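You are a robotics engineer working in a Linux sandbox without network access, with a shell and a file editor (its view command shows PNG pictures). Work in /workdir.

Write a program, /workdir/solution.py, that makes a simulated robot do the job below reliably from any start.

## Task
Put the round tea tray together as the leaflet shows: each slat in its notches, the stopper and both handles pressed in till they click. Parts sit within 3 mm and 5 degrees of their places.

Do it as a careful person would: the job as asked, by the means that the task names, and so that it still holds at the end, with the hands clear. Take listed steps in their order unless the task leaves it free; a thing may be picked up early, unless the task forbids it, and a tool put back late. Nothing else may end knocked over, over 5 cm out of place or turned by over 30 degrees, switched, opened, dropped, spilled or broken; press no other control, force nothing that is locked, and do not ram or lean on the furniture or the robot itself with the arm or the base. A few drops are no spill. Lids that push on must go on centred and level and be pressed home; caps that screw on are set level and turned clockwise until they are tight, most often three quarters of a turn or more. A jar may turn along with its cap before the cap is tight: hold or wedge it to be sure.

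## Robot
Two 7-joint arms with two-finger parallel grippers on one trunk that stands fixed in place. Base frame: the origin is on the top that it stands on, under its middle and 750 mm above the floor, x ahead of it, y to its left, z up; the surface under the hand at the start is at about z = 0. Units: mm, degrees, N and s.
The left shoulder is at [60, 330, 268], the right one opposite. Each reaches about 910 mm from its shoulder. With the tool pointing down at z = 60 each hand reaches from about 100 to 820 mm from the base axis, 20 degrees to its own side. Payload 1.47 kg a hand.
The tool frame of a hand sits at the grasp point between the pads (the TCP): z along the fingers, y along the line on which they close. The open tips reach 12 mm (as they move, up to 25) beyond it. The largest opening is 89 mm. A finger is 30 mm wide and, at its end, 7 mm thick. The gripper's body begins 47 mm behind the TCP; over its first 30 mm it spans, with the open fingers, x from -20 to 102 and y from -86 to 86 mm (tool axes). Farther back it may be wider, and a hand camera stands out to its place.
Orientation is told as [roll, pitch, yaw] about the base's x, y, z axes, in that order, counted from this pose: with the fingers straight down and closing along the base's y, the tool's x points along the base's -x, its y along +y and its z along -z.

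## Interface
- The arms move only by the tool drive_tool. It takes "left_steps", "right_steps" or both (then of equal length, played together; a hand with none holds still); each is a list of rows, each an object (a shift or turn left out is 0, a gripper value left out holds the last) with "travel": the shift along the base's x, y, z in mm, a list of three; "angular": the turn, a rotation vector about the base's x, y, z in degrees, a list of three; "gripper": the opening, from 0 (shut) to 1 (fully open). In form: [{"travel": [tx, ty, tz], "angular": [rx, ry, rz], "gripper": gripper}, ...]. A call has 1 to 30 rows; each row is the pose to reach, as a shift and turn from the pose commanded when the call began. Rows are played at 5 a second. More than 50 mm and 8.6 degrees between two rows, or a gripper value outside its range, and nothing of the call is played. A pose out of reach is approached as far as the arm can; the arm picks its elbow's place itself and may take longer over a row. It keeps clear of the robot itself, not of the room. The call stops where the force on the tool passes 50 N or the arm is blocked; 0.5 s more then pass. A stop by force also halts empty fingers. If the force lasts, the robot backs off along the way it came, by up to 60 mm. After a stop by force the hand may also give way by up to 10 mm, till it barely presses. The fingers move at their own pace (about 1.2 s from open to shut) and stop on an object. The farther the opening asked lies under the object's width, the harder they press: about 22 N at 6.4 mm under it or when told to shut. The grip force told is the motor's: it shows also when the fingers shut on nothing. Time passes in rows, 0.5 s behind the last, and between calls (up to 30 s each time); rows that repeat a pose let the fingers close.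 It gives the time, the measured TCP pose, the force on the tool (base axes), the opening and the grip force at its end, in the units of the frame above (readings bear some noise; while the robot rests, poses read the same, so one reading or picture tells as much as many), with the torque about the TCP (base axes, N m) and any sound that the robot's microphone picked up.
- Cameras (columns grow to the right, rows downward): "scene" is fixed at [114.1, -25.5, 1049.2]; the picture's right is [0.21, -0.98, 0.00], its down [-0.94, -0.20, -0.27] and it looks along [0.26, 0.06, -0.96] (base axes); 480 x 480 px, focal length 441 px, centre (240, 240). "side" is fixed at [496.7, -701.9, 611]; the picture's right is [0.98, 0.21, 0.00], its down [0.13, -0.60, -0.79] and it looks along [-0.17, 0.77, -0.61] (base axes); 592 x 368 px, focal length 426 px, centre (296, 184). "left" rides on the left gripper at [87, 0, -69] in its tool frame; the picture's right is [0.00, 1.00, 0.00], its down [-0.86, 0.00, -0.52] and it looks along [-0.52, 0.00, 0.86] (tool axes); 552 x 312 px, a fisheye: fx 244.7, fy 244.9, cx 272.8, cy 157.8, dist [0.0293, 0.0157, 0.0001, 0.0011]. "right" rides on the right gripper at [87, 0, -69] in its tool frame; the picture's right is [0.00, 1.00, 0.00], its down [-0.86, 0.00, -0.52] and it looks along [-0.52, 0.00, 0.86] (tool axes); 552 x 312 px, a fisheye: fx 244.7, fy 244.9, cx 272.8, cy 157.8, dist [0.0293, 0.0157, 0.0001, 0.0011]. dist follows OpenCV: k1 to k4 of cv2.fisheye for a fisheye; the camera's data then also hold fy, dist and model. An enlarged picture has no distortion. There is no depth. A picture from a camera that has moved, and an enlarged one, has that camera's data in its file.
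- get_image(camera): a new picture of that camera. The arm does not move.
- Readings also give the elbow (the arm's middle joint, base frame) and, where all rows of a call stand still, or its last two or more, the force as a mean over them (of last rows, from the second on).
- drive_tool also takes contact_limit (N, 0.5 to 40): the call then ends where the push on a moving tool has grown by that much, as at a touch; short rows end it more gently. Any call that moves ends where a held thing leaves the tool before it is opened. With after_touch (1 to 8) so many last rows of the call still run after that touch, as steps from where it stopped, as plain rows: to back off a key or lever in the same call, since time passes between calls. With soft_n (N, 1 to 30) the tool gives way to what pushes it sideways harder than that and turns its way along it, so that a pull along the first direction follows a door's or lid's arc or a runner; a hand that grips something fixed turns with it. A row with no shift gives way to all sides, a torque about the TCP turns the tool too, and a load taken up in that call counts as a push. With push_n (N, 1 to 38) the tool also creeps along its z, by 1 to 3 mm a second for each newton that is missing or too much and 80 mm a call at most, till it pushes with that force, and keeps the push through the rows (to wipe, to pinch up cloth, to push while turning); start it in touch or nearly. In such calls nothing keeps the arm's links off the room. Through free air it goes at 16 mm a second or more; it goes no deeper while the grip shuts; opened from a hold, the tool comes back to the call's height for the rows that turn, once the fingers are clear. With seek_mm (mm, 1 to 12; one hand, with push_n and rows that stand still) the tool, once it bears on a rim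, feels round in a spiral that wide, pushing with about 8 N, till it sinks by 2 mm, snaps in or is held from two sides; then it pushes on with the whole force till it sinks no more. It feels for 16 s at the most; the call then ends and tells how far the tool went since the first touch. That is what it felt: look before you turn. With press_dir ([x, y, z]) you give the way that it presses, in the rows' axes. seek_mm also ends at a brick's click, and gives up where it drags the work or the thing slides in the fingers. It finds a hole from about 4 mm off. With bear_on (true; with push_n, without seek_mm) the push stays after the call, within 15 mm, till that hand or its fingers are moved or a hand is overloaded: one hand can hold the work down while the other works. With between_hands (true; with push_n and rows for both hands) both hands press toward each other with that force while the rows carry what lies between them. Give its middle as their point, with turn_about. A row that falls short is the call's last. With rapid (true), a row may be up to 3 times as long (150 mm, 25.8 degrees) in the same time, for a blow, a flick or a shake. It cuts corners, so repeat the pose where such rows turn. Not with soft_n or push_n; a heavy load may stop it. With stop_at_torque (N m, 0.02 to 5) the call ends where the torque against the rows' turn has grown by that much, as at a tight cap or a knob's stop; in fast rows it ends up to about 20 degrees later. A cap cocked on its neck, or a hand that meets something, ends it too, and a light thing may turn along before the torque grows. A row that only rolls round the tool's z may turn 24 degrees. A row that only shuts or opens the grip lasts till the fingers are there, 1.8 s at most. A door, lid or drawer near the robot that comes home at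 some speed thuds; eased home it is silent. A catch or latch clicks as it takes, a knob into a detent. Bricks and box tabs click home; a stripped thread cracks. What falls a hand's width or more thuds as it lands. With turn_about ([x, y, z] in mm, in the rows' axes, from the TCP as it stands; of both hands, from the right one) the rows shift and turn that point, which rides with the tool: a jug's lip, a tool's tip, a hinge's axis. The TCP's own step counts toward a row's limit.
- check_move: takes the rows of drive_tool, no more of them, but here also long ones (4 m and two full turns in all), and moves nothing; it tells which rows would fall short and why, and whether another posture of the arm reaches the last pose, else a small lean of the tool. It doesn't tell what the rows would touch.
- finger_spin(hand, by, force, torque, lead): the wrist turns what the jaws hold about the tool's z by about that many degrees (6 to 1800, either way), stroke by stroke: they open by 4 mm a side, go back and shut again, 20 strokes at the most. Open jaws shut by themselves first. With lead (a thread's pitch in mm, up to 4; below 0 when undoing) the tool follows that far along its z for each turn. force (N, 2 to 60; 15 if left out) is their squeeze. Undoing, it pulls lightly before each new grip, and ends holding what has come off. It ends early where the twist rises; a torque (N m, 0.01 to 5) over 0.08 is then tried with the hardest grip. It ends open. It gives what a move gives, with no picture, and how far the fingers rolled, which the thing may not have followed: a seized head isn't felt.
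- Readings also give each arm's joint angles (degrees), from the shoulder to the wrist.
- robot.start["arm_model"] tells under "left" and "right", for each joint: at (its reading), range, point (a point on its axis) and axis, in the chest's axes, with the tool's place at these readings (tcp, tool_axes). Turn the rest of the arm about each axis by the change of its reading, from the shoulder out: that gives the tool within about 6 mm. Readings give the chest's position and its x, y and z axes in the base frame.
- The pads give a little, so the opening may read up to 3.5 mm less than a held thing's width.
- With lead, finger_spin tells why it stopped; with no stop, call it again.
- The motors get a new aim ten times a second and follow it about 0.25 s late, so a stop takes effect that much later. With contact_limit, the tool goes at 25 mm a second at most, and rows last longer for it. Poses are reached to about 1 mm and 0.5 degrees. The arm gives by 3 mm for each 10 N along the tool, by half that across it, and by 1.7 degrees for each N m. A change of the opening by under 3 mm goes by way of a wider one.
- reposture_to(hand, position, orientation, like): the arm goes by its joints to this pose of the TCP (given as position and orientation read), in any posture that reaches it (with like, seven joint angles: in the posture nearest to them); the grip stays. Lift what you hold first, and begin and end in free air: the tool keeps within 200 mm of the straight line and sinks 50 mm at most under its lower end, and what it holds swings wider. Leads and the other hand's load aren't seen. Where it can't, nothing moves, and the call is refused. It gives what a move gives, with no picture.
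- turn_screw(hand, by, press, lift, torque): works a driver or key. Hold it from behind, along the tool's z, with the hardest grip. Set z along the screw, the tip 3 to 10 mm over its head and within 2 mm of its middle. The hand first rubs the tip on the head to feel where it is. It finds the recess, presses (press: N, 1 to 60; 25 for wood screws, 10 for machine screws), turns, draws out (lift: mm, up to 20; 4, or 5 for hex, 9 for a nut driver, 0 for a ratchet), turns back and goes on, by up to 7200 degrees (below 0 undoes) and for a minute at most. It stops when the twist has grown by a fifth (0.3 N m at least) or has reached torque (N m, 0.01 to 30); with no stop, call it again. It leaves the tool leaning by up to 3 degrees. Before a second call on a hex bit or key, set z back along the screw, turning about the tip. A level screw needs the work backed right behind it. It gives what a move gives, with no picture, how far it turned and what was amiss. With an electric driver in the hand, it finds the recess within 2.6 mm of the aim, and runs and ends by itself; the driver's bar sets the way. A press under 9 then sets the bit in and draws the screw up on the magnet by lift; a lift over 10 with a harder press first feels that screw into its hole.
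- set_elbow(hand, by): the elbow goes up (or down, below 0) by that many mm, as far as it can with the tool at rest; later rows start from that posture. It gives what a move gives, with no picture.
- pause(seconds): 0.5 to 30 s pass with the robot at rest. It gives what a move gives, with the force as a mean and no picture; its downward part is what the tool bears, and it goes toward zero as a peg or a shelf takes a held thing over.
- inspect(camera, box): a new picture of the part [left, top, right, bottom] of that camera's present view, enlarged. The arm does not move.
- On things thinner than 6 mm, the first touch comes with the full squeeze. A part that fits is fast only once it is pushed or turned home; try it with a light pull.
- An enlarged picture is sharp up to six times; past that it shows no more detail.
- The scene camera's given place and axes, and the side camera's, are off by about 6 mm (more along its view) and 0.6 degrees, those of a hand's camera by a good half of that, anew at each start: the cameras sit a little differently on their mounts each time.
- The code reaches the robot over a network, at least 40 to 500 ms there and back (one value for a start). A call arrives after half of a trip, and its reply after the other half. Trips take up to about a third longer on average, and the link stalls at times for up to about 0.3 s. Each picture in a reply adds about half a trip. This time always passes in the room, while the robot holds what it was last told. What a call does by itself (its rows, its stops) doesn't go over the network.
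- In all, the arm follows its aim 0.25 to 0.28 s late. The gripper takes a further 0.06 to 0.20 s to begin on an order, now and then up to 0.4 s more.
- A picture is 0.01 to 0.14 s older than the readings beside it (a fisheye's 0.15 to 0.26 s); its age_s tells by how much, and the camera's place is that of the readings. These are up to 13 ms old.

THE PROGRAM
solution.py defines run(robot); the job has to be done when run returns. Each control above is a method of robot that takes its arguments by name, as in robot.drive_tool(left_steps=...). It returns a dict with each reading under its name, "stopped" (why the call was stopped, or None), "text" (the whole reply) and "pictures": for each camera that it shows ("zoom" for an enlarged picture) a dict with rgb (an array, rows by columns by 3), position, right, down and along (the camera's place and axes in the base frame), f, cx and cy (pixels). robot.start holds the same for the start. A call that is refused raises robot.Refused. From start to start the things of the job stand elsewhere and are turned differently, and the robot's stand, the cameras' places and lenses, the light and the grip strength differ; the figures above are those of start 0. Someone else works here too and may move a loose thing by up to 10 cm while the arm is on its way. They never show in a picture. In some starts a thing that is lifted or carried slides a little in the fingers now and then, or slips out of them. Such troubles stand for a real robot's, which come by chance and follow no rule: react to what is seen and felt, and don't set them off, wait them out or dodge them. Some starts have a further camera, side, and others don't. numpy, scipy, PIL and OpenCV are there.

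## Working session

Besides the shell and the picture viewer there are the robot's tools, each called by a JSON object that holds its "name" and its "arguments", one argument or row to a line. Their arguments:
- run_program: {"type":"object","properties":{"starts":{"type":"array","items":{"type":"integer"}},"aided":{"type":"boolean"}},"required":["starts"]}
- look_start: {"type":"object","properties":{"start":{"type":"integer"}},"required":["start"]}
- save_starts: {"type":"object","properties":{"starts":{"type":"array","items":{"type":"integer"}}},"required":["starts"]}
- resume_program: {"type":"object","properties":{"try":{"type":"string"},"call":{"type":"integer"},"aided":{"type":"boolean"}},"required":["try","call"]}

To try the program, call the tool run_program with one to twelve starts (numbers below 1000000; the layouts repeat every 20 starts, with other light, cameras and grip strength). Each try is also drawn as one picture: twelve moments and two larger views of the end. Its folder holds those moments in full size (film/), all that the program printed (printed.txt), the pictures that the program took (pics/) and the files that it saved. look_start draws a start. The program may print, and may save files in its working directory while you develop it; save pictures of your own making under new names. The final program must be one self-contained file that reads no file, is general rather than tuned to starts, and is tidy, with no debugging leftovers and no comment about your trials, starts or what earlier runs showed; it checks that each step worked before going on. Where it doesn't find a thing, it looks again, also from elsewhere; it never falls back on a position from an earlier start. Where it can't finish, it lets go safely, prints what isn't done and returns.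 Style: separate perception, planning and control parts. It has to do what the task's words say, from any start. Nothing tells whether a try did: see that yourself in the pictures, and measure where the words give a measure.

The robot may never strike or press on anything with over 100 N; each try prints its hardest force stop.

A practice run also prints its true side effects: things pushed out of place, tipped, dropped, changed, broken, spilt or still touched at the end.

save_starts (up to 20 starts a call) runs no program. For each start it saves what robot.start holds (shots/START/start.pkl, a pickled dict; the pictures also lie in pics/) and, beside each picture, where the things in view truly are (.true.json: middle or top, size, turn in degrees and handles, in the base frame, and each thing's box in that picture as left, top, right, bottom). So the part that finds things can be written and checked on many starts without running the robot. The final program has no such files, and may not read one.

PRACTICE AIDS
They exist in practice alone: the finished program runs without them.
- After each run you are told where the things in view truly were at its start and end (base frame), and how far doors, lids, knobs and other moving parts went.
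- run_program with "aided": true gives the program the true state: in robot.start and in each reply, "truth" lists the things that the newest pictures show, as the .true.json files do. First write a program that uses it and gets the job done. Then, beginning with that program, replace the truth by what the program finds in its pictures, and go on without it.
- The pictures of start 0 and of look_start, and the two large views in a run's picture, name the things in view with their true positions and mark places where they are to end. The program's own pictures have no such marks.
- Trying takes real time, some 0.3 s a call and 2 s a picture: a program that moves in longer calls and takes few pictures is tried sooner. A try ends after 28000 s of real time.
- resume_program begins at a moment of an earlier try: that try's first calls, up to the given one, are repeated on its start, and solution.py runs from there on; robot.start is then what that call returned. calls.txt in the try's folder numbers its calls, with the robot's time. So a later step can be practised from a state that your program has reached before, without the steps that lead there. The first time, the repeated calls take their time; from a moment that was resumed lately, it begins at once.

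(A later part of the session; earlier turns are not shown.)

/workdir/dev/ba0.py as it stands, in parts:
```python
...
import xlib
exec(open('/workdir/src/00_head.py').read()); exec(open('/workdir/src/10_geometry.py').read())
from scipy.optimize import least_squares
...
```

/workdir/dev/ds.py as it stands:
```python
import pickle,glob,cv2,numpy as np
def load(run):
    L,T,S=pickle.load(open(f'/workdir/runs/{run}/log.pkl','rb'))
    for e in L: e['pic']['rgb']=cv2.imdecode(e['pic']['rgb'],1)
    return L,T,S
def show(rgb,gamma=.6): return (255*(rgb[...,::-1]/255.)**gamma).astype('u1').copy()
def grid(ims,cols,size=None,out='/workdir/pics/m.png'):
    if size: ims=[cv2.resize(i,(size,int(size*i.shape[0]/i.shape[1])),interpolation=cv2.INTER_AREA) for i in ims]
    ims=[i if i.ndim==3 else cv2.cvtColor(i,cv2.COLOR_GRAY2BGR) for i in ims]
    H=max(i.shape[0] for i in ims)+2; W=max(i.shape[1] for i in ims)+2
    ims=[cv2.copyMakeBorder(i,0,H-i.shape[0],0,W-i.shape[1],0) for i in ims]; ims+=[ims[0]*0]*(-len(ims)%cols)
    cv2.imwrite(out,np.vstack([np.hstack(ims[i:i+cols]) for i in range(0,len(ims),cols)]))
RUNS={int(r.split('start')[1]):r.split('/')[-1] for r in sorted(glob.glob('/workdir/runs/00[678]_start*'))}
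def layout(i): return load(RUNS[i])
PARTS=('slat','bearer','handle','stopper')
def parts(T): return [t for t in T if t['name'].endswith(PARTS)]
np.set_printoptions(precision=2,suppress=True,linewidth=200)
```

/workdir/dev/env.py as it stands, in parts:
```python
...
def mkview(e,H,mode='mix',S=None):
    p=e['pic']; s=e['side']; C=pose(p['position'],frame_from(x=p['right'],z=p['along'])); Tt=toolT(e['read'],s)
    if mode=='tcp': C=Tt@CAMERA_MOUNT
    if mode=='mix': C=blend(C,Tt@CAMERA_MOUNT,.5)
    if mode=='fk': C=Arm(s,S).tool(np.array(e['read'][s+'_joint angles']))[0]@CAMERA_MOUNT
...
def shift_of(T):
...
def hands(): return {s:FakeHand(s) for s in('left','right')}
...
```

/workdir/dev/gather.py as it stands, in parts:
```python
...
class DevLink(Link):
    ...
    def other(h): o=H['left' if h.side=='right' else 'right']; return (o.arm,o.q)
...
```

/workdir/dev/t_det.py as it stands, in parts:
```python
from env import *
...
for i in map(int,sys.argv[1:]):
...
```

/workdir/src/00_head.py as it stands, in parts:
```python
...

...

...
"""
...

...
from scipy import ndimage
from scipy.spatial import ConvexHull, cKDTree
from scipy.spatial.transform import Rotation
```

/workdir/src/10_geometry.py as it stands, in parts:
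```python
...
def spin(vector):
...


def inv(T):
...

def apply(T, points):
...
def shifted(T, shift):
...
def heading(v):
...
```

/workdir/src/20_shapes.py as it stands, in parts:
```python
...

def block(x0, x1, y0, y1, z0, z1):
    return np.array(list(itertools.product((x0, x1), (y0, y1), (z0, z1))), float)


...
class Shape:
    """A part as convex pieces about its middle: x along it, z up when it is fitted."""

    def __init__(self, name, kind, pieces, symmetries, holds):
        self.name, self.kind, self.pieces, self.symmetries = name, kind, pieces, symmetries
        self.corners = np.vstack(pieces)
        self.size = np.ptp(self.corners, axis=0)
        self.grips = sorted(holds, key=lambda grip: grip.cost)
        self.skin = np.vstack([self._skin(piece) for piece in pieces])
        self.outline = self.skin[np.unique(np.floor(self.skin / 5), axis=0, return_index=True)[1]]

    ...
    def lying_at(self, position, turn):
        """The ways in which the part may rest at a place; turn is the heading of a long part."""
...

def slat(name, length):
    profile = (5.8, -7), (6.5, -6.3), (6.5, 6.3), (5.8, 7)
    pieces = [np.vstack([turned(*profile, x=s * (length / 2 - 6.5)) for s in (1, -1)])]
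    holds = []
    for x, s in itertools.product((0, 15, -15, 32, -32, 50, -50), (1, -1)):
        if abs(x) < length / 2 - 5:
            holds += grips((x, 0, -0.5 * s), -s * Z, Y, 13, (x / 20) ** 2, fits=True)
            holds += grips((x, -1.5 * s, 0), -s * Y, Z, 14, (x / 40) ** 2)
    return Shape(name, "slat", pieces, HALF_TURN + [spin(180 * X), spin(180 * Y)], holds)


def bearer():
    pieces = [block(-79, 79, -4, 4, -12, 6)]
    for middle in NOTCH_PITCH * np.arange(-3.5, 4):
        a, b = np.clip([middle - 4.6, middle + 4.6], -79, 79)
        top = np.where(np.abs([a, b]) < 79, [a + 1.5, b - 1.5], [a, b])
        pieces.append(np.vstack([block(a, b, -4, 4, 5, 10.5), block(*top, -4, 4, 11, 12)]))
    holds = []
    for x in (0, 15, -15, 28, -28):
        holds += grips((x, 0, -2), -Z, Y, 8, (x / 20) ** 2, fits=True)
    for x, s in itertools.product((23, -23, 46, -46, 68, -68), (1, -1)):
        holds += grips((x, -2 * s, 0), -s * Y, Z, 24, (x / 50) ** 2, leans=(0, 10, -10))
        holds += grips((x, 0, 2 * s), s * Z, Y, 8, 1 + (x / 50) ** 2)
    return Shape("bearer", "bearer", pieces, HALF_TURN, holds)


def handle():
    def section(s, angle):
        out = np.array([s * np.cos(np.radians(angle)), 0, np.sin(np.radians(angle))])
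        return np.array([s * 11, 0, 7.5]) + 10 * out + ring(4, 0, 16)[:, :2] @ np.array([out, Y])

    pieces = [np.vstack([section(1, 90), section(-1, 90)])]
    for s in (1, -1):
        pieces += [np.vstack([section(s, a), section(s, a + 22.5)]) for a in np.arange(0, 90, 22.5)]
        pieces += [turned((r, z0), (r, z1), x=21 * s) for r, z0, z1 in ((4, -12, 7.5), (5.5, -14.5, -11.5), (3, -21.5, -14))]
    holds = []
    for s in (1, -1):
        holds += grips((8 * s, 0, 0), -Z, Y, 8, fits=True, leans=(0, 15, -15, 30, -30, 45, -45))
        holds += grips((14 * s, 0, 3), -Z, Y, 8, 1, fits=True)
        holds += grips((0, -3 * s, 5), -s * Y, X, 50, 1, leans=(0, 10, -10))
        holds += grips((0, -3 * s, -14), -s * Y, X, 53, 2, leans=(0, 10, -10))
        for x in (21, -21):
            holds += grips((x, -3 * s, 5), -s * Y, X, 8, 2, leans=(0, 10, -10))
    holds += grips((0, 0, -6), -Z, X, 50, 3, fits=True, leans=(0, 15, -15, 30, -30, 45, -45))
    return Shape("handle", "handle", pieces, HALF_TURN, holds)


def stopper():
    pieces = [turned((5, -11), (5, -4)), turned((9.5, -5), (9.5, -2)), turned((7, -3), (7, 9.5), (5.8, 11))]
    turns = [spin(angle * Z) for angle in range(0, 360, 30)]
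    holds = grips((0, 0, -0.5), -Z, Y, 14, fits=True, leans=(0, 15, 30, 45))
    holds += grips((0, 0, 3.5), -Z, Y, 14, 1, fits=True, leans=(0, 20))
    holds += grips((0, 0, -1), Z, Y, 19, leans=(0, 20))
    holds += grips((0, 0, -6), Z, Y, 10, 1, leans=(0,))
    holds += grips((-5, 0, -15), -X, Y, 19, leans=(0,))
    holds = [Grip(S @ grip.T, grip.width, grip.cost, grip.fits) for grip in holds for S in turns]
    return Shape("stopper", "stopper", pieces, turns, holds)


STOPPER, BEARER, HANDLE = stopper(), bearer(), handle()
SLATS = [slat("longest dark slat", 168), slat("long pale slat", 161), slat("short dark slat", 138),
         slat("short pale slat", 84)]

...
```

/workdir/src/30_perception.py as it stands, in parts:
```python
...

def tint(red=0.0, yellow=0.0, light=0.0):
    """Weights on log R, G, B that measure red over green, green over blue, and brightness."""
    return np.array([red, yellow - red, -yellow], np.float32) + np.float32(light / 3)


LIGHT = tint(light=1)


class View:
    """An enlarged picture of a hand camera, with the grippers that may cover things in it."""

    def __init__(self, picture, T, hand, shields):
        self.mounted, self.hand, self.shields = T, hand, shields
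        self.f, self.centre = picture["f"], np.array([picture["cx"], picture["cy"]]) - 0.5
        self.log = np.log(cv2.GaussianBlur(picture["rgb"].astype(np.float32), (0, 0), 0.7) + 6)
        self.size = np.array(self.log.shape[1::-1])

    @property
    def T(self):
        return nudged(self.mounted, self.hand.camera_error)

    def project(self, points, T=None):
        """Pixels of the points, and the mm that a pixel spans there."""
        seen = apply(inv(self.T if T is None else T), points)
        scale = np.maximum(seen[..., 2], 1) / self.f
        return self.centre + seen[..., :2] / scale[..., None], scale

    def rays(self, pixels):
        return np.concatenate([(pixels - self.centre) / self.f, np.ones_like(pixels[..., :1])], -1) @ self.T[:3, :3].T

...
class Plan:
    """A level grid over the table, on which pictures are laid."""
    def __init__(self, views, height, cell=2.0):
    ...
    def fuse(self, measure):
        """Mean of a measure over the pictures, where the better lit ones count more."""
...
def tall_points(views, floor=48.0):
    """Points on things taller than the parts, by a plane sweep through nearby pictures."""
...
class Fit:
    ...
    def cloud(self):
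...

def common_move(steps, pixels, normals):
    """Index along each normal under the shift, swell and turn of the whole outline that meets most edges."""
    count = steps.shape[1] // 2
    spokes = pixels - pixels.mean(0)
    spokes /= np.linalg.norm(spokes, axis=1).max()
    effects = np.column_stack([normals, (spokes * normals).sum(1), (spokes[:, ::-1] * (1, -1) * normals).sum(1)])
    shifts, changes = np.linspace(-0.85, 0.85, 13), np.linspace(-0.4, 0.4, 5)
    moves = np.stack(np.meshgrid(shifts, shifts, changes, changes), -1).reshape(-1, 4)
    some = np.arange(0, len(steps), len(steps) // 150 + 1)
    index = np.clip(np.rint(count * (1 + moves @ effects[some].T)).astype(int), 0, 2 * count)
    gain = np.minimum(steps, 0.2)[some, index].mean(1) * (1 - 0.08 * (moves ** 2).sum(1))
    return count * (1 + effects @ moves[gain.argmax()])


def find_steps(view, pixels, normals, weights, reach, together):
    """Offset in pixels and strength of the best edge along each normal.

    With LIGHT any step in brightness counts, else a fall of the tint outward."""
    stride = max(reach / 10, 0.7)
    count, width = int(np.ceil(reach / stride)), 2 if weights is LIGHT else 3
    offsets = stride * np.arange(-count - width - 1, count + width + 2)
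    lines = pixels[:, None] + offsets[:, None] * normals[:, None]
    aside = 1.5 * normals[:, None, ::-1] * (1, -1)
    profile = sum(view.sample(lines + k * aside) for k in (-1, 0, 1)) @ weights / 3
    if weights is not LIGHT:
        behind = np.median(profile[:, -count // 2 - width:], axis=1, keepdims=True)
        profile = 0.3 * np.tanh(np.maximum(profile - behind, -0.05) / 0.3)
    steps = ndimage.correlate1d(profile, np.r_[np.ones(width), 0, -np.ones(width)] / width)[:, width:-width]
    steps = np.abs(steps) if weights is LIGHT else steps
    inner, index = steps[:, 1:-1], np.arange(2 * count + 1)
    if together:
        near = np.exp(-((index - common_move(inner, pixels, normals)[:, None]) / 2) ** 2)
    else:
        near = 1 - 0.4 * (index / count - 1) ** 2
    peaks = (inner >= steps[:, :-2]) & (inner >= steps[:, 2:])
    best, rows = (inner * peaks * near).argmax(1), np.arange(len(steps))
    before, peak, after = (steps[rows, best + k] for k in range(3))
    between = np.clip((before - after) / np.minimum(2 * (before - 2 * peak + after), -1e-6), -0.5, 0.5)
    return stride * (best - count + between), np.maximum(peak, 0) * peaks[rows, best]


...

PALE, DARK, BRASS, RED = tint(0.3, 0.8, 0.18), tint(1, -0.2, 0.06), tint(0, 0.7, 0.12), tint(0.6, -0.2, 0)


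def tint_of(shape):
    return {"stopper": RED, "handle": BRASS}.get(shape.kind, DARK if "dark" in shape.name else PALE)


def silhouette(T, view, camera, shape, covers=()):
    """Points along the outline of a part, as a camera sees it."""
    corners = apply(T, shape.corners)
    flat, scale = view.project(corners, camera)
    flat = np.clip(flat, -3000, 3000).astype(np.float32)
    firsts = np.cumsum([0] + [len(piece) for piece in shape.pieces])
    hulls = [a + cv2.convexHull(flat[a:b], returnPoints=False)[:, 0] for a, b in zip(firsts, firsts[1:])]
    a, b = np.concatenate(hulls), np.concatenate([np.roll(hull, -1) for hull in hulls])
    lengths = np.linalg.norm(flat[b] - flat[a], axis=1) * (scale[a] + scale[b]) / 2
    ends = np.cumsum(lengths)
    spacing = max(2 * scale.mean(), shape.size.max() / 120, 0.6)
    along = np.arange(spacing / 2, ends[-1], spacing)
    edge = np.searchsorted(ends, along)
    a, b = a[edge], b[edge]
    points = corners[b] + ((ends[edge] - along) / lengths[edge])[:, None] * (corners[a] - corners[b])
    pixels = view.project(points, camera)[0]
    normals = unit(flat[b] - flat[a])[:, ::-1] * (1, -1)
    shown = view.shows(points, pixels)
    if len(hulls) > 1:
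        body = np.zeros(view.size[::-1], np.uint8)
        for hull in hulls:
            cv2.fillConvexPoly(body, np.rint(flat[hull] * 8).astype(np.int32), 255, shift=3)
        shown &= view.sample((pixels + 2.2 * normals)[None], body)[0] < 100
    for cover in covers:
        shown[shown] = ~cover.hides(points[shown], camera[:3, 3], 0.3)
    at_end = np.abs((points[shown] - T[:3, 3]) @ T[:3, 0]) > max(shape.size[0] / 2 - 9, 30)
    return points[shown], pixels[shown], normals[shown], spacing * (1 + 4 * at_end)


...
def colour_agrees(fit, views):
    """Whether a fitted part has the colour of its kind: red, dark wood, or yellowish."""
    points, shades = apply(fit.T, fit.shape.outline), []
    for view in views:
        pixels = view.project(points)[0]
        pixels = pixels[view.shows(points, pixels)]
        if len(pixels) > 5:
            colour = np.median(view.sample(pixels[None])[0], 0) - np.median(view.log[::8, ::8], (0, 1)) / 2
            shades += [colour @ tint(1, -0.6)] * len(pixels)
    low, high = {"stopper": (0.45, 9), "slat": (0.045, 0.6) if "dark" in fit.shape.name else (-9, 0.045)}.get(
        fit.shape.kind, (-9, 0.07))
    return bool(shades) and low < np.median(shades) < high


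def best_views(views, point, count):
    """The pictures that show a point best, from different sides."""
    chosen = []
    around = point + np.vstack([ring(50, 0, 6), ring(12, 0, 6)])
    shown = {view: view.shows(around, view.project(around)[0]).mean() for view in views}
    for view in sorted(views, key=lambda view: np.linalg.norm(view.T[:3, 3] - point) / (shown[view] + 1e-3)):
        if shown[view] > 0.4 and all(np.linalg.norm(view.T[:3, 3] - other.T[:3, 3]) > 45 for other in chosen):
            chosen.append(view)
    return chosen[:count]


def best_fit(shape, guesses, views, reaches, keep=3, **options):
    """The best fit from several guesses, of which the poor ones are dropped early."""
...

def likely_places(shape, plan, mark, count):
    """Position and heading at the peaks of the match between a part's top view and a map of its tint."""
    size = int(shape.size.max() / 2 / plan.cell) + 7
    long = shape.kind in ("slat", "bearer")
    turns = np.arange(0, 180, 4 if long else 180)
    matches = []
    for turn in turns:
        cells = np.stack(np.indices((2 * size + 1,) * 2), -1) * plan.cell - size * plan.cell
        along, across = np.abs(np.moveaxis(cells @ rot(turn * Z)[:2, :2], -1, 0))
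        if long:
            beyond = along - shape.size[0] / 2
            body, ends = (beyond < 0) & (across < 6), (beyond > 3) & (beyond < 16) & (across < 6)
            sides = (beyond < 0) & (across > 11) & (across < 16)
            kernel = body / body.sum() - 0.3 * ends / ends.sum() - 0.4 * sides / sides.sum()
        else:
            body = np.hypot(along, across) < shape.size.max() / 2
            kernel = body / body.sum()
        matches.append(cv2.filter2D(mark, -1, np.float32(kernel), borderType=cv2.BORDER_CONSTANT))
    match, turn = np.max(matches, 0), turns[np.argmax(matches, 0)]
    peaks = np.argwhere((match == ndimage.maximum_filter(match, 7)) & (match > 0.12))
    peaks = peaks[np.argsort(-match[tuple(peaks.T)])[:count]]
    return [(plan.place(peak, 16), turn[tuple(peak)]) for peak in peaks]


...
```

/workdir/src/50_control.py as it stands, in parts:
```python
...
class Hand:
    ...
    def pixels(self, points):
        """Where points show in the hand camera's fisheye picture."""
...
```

View /workdir/pics/m.png

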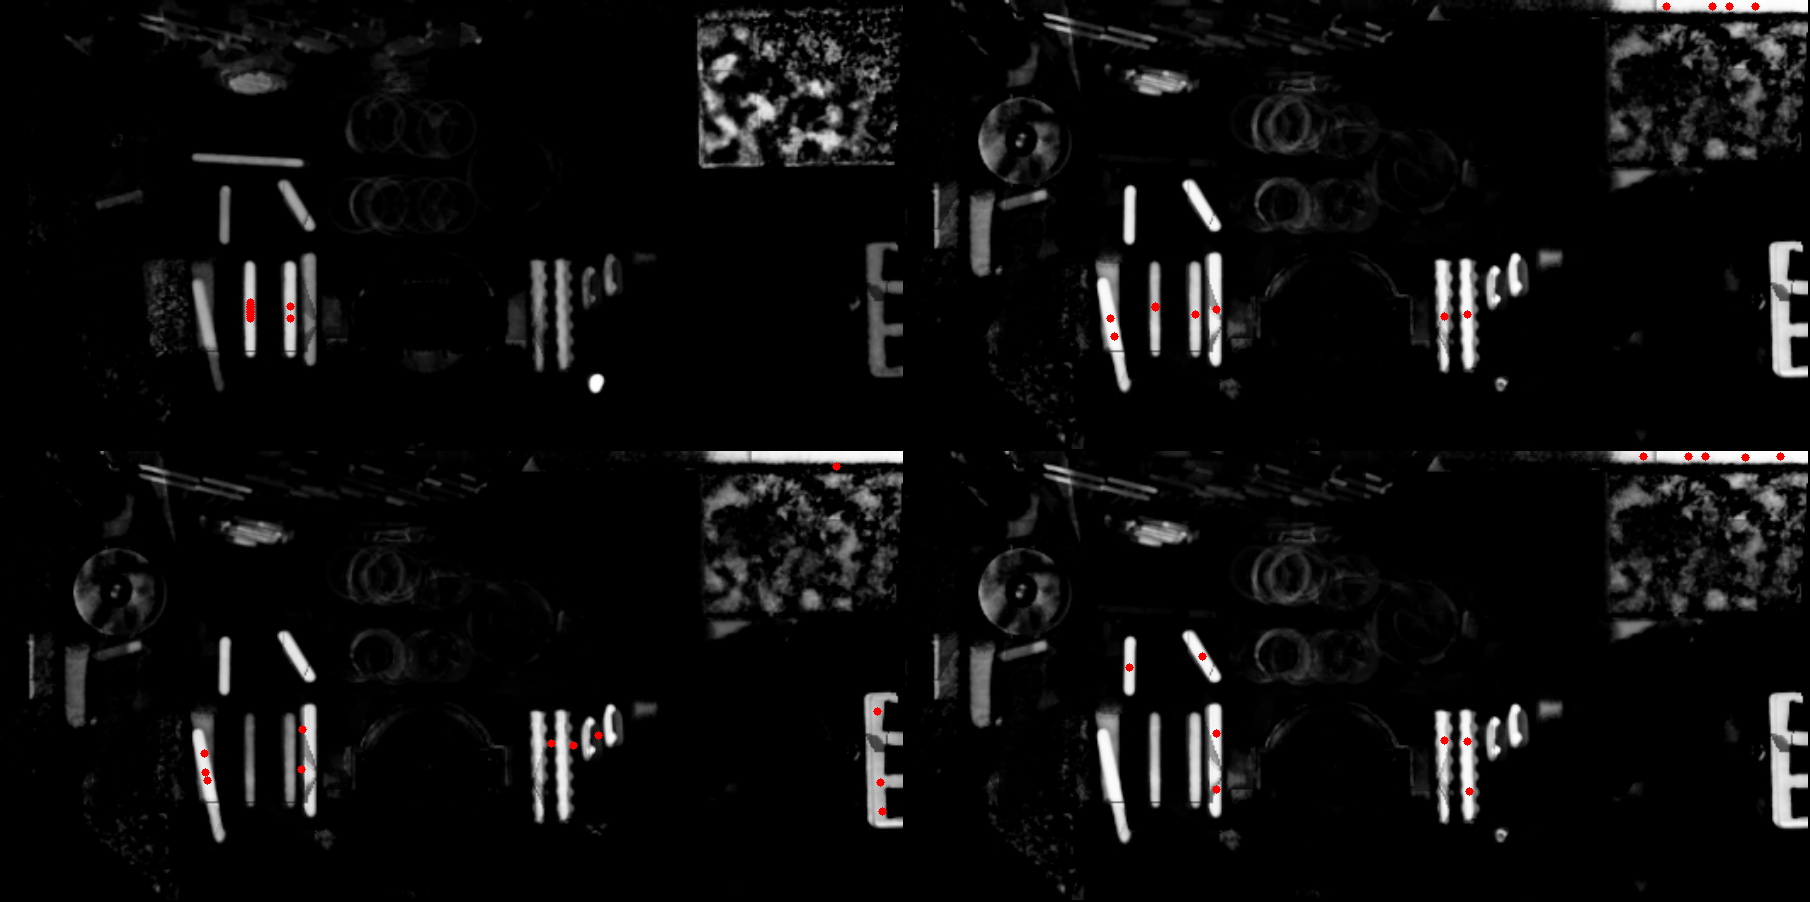

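```bash
cd /workdir; python - <<'E'
p='src/30_perception.py'; s=open(p).read()
old=s[s.index("def common_move("):s.index("def find_steps(")]
new='''OUTLINE_MOVES = np.float32(list(itertools.product(*[np.linspace(-0.85, 0.85, 13)] * 2, *[np.linspace(-0.4, 0.4, 5)] * 2)))


def common_move(steps, pixels, normals):
    """Index along each normal under the shift, swell and turn of the whole outline that meets most edges."""
    count = steps.shape[1] // 2
    spokes = pixels - pixels.mean(0)
    spokes /= np.linalg.norm(spokes, axis=1).max()
    effects = np.column_stack([normals, (spokes * normals).sum(1), (spokes[:, ::-1] * (1, -1) * normals).sum(1)])
    some = slice(None, None, len(steps) // 110 + 1)
    table = np.pad(np.minimum(steps[some], 0.2), ((0, 0), (2 * count,) * 2)).astype(np.float32)
    index = np.float32(count * effects[some]) @ OUTLINE_MOVES.T
    index += np.float32(3 * count + 0.5 + table.shape[1] * np.arange(len(table)))[:, None]
    gain = table.take(index.astype(np.int32)).mean(0) * (1 - 0.08 * (OUTLINE_MOVES ** 2).sum(1))
    return count * (1 + effects @ OUTLINE_MOVES[gain.argmax()])


'''
s=s.replace(old,new)
old=s[s.index("def likely_places("):]
new='''def likely_poses(shape, plan, mark):
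    """Yields guesses at a part's pose for each peak of the match between its top view and a map of its tint."""
    size = int(shape.size.max() / 2 / plan.cell) + 7
    poses = [spin(turn * Z) for turn in range(0, 180, 4)] if shape.long else shape.lying_at((0, 0, 0), 0)
    around = np.moveaxis(np.indices((2 * size + 1,) * 2), 0, -1) * plan.cell - size * plan.cell
    matches = []
    for T in poses:
        body = np.ones(around.shape[:2], np.uint8)
        body[tuple(np.rint(apply(T, shape.skin[::3])[:, :2] / plan.cell).astype(int).T + size)] = 0
        off = cv2.distanceTransform(body, cv2.DIST_L2, 3) * plan.cell
        body, halo = off < 1, (off > 5) & (off < 11)
        kernel = np.float32(body / body.sum() - 0.6 * halo / halo.sum())
        matches.append(cv2.filter2D(mark, -1, kernel, borderType=cv2.BORDER_CONSTANT))
    matches = np.array(matches)
    match = matches.max(0)
    while match.max() > 0.1:
        peak = np.unravel_index(match.argmax(), match.shape)
        position, order = plan.place(peak, 16), np.argsort(-matches[:, peak[0], peak[1]])
        best = shifted(poses[order[0]], position)
        yield shape.lying_at(position, heading(best[:, 0])) if shape.long else [shifted(poses[k], position) for k in order[:5]]
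        local = np.abs(apply(inv(best), plan.points)[..., :2])
        match[(local < (shape.size[0] / 2, 12)).all(2) if shape.long else np.linalg.norm(plan.points - position, axis=2) < 20] = 0


def overlap(fit, other):
    """Share of one part that lies where the other does, seen from above."""
    distances = cKDTree(apply(other.T, other.shape.outline)[:, :2]).query(apply(fit.T, fit.shape.outline)[:, :2])[0]
    return np.mean(distances < 4)


def share_out(fits, wanted):
    """Picks among rival fits, at most one to a place, those that best make up the wanted shapes."""
    places = []
    for fit in sorted(fits, key=lambda fit: -fit.support):
        place = next((place for place in places if max(overlap(fit, place[0]), overlap(place[0], fit)) > 0.4), None)
        place.append(fit) if place else places.append([fit])
    table = [[next((fit for fit in place if fit.shape is shape), None) for shape in wanted] for place in places]
    worth = np.reshape([fit.support if fit else 0 for row in table for fit in row], (len(places), len(wanted)))
    return [table[row][column] for row, column in zip(*linear_sum_assignment(-worth)) if table[row][column]]


def spot_parts(views, wanted, sought):
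    """Rough fits of the wanted parts; sought tells for points whether a part may lie there."""
    plan = Plan(views, 17, cell=2.5)
    disc = cv2.getStructuringElement(cv2.MORPH_ELLIPSE, (17, 17))

    def narrow(shape, log, seen):
        value = cv2.GaussianBlur(log @ shape.tint, (0, 0), 0.6)
        ground = cv2.dilate(cv2.erode(np.where(seen, value, 9), disc), disc)
        return np.tanh(np.maximum(value - ground - 0.04, 0) / (0.6 if shape is STOPPER else 0.2))

    free, found = sought(plan.points), []
    for group in ([BEARER, *SLATS[:3]], [SLATS[3]], [STOPPER], [HANDLE]):
        fits = []
        for shape in filter(wanted.count, group):
            mark = plan.fuse(partial(narrow, shape)) * free
            for guesses in itertools.islice(likely_poses(shape, plan, mark), 10 if len(group) > 1 else 5):
                near = best_views(views, guesses[0][:3, 3], 3)
                if colour_agrees(Fit(guesses[0], 0, 0, shape), near) or not shape.long:
                    fit = best_fit(shape, guesses, near, (12, 7, 4, 3, 2.5), keep=2, rise=2.5)
                    if fit.support > 0.4 and -4 < fit.T[2, 3] < 45 and colour_agrees(fit, near):
                        fits.append(fit)
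        for fit in share_out([fit for fit in fits if all(overlap(fit, other) < 0.4 for other in found)],
                             [shape for shape in wanted if shape in group]):
            found.append(fit)
            free &= cKDTree(fit.cloud[:, :2]).query(plan.points[..., :2], distance_upper_bound=9)[0] > 9
    return found
'''
s=s.replace(old,new)
old=s[s.index("PALE, DARK, BRASS, RED"):s.index("def silhouette(")]
s=s.replace(old,"")
s=s.replace("tint_of(shape)","shape.tint")
old=s[s.index("def tint("):s.index("class View:")]
s=s.replace(old,"")
old2=s[s.index("    low, high = {\"stopper\": (0.45"):s.index("def best_views")]
s=s.replace(old2,"    low, high = fit.shape.shade\n    return bool(shades) and low < np.median(shades) < high\n\n\n")
s=s.replace('''    @property
    def merit(self):
        return (self.support - 0.3) * self.length

''','')
open(p,'w').write(s)
p='src/20_shapes.py'; s=open(p).read()
s=s.replace('''def block(x0''','''def tint(red=0.0, yellow=0.0, light=0.0):
    """Weights on log R, G, B that measure red over green, green over blue, and brightness."""
    return np.array([red, yellow - red, -yellow], np.float32) + np.float32(light / 3)


LIGHT = tint(light=1)
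# A finish is the tint by which it stands out, and the range of its red against its yellow.
PALE, DARK = (tint(0.3, 0.8, 0.18), (-9, 0.055)), (tint(1, -0.2, 0.06), (0.035, 0.6))
BRASS, RED = (tint(0, 0.7, 0.12), (-9, 0.07)), (tint(0.6, -0.2, 0), (0.45, 9))


def block(x0''')
s=s.replace('''    def __init__(self, name, kind, pieces, symmetries, holds):
        self.name, self.kind, self.pieces, self.symmetries = name, kind, pieces, symmetries
''','''    def __init__(self, name, finish, pieces, symmetries, holds):
        self.name, self.kind, self.pieces, self.symmetries = name, name.split()[-1], pieces, symmetries
        self.tint, self.shade = finish
        self.long = self.kind in ("slat", "bearer")
''')
s=s.replace('def slat(name, length):','def slat(name, finish, length):').replace('Shape(name, "slat",','Shape(name, finish,').replace('Shape("bearer", "bearer",','Shape("bearer", PALE,').replace('Shape("handle", "handle",','Shape("handle", BRASS,').replace('Shape("stopper", "stopper",','Shape("stopper", RED,')
s=s.replace('''SLATS = [slat("longest dark slat", 168), slat("long pale slat", 161), slat("short dark slat", 138),
         slat("short pale slat", 84)]''','''SLATS = [slat("longest dark slat", DARK, 168), slat("long pale slat", PALE, 161),
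         slat("short dark slat", DARK, 138), slat("short pale slat", PALE, 84)]''')
open(p,'w').write(s)
p='src/00_head.py'; s=open(p).read()
s=s.replace("from scipy.spatial import Conv","from scipy.optimize import linear_sum_assignment\nfrom scipy.spatial import Conv")
open(p,'w').write(s)
E
cd dev; sed -i 's/lambda p:(np.linalg.norm(p\[...,:2\]-tub\[:2,3\],axis=-1)<90)|\(.*\))$/lambda p:~((np.linalg.norm(p[...,:2]-tub[:2,3],axis=-1)<90)|\1))/' t_det.py; grep lambda t_det.py
(timeout 570 python t_det.py $(seq 0 9) > /tmp/a.txt 2>&1 &  timeout 570 python t_det.py $(seq 10 19) > /tmp/b.txt 2>&1; wait); cat /tmp/a.txt /tmp/b.txt
```

```text
    F=spot_parts(V,WANT,lambda p:~((np.linalg.norm(p[...,:2]-tub[:2,3],axis=-1)<90)|(np.linalg.norm(p[...,:2]-tub[:2,3],axis=-1)>560)|(p[...,0]>tub[0,3]+325)))
0 12 max err [1.59 4.75] min support 0.62 16.8s
1 12 max err [3.94 6.08] min support 0.69 20.7s
2 12 max err [3.93 5.58] min support 0.53 18.7s
3 12 max err [3.71 4.13] min support 0.66 21.4s
4 12 max err [2.06 4.44] min support 0.66 18.4s
5 12 max err [2.37 4.37] min support 0.60 20.7s
6 12 max err [2.7  2.32] min support 0.69 21.6s
7 12 max err [2.51 5.86] min support 0.71 20.6s
8 12 max err [1.74 4.24] min support 0.59 19.4s
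9 12 max err [3.02 6.39] min support 0.65 20.9s
10 12 max err [2.37 2.94] min support 0.62 17.7s
11 12 max err [2.23 6.32] min support 0.66 20.2s
12 12 max err [3.3  6.01] min support 0.47 16.9s 
   MISS long pale slat [267.0, 338.0, 20.0] 0 
   MISS notched bearer [247.0, -109.0, 20.0] 0 
   EXTRA long pale slat [ 245.7 -110.1   18.4] yaw 1.1 tilt 1.4 s 0.84 l 465 
   EXTRA bearer [264.3 337.1  16.4] yaw 0.5 tilt 151.9 s 0.57 l 645
13 12 max err [3.91 4.64] min support 0.58 19.7s
14 12 max err [2.4  2.01] min support 0.61 19.6s
15 12 max err [3.47 5.82] min support 0.57 22.8s
16 12 max err [1.81 6.14] min support 0.61 22.4s
17 12 max err [3.22 9.73] min support 0.63 21.1s
18 12 max err [ 4.1  12.62] min support 0.60 19.4s
19 12 max err [3.15 8.31] min support 0.54 21.0s
```

```bash
cd /workdir; wc -l src/*.py; cat dev/t_tall.py; sed -n '/^def fit_part/,$p' src/30_perception.py | head -40; ls runs/006_start0 | head; sed -n 1,12p runs/006_start0/calls.txt | cut -c1-200
```

```text
   18 src/00_head.py
  129 src/10_geometry.py
  180 src/20_shapes.py
  411 src/30_perception.py
  241 src/40_planning.py
   97 src/50_control.py
 1076 total
from env import *
ims=[]
for i in map(int,sys.argv[1:]):
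    L,T,S=layout(i); H=hands(); V=[mkview(e,H) for e in L if e['tag']=='survey']; d=shift_of(T); t=time.time()
    P=[tall_points(V[k:k+3]) for k in range(0,len(V),3)]; print(i,[len(p) for p in P],time.time()-t)
    P=np.vstack(P); P=P[np.argsort(P[:,2])]
    im=np.zeros((450,700,3),'u1'); col=cv2.applyColorMap(np.clip(P[:,2]/300*255,0,255).astype('u1')[:,None],cv2.COLORMAP_JET)[:,0]
    u=np.clip(((700-P[:,1])/2).astype(int),0,699); v=np.clip(((850-P[:,0])/2).astype(int),0,449); im[v,u]=col
    for c,r in [((511,-140),62),((302,0),95)]+[((x,y),38) for x in(468,568) for y in(-13,75)]:
        c=c+d; cv2.circle(im,(int((700-c[1])/2),int((850-c[0])/2)),r//2,(255,255,255))
    for t in parts(T): cv2.drawMarker(im,(int((700-t['centre'][1])/2),int((850-t['centre'][0])/2)),(255,0,255),0,6)
    ims.append(im)
grid(ims,2)
def fit_part(shape, T, views, reaches, rise=20.0, freedom=None, axes=None, covers=()):
    """Fits a part's outline. Unless a freedom is given, it may slide over the table, move up or down
    by about rise, and turn as far as its form lets that be seen."""
    if freedom is None:
        freedom = (20, 20, rise, *{"slat": (1.5, 10, 15), "bearer": (8, 8, 10)}.get(shape.kind, (20, 20, 20)))
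        axes = rot(heading(T[:, 0]) * Z)
    fit = fit_edges(partial(silhouette, shape=shape, covers=covers), T, views, shape.tint, reaches, freedom, axes)
    fit.shape = shape
    return fit


def colour_agrees(fit, views):
    """Whether a fitted part has the colour of its kind: red, dark wood, or yellowish."""
    points, shades = apply(fit.T, fit.shape.outline), []
    for view in views:
        pixels = view.project(points)[0]
        pixels = pixels[view.shows(points, pixels)]
        if len(pixels) > 5:
            colour = np.median(view.sample(pixels[None])[0], 0) - np.median(view.log[::8, ::8], (0, 1)) / 2
            shades += [colour @ tint(1, -0.6)] * len(pixels)
    low, high = fit.shape.shade
    return bool(shades) and low < np.median(shades) < high


def best_views(views, point, count):
    """The pictures that show a point best, from different sides."""
    chosen = []
    around = point + np.vstack([ring(50, 0, 6), ring(12, 0, 6)])
    shown = {view: view.shows(around, view.project(around)[0]).mean() for view in views}
    for view in sorted(views, key=lambda view: np.linalg.norm(view.T[:3, 3] - point) / (shown[view] + 1e-3)):
        if shown[view] > 0.4 and all(np.linalg.norm(view.T[:3, 3] - other.T[:3, 3]) > 45 for other in chosen):
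            chosen.append(view)
    return chosen[:count]


def best_fit(shape, guesses, views, reaches, keep=3, **options):
    """The best fit from several guesses, of which the poor ones are dropped early."""
    early = sorted((fit_part(shape, T, views, reaches[:2], **options) for T in guesses), key=lambda fit: -fit.support)
    return max((fit_part(shape, fit.T, views, reaches[2:], **options) for fit in early[:keep]), key=lambda fit: fit.support)

calls.txt
film
film.png
log.pkl
pics
printed.txt
solution.py
1 1.2 s reposture_to
2 5.3 s reposture_to
3 10.2 s reposture_to
4 10.8 s inspect
5 12.4 s drive_tool
6 12.9 s inspect
7 14.7 s drive_tool
8 15.2 s inspect
9 17.5 s reposture_to
10 18.0 s inspect
11 19.6 s drive_tool
12 20.1 s inspect
```

```bash
cd /workdir/dev; cat > t_tall.py <<'E'
from env import *
ims=[]
for i in map(int,sys.argv[1:]):
    fn=f'/tmp/tall_{i}.pkl'
    L,T,S=layout(i); H=hands(); V=[mkview(e,H) for e in L if e['tag']=='survey']; d=shift_of(T); t=time.time()
    if os.path.exists(fn): P=pickle.load(open(fn,'rb'))
    else: P=[tall_points(V[k:k+3]) for k in range(0,len(V),3)]; pickle.dump(P,open(fn,'wb'))
    P=np.vstack(P); P=P[np.argsort(P[:,2])]
    im=np.zeros((380,620,3),'u1'); col=cv2.applyColorMap(np.clip(P[:,2]/300*255,0,255).astype('u1')[:,None],cv2.COLORMAP_JET)[:,0]
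    P[:,:2]-=d
    u=np.clip(((620-P[:,1])/2).astype(int),0,619); v=np.clip(((800-P[:,0])/2).astype(int),0,379); im[v,u]=col
    for c,r in [((511,-127),62),((302,0),95)]+[((x,y),38) for x in(468,568) for y in(-13,75)]:
        cv2.circle(im,(int((620-c[1])/2),int((800-c[0])/2)),r//2,(155,155,155))
    for t in parts(T): cv2.drawMarker(im,(int((620-t['centre'][1]+d[1])/2),int((800-t['centre'][0]+d[0])/2)),(255,0,255),0,6)
    cv2.putText(im,str(i),(5,370),0,.7,(255,255,255)); ims.append(im)
grid(ims[:9],3)
E
python t_tall.py 10 11 12 13 14 15 16 17 18 19 & sleep 20; python t_tall.py 0 1 2 3 4 5 6 7 8 9; wait; python t_tall.py 0 3 5 6 7 9 12 17 18
```

```text
(no output)
```

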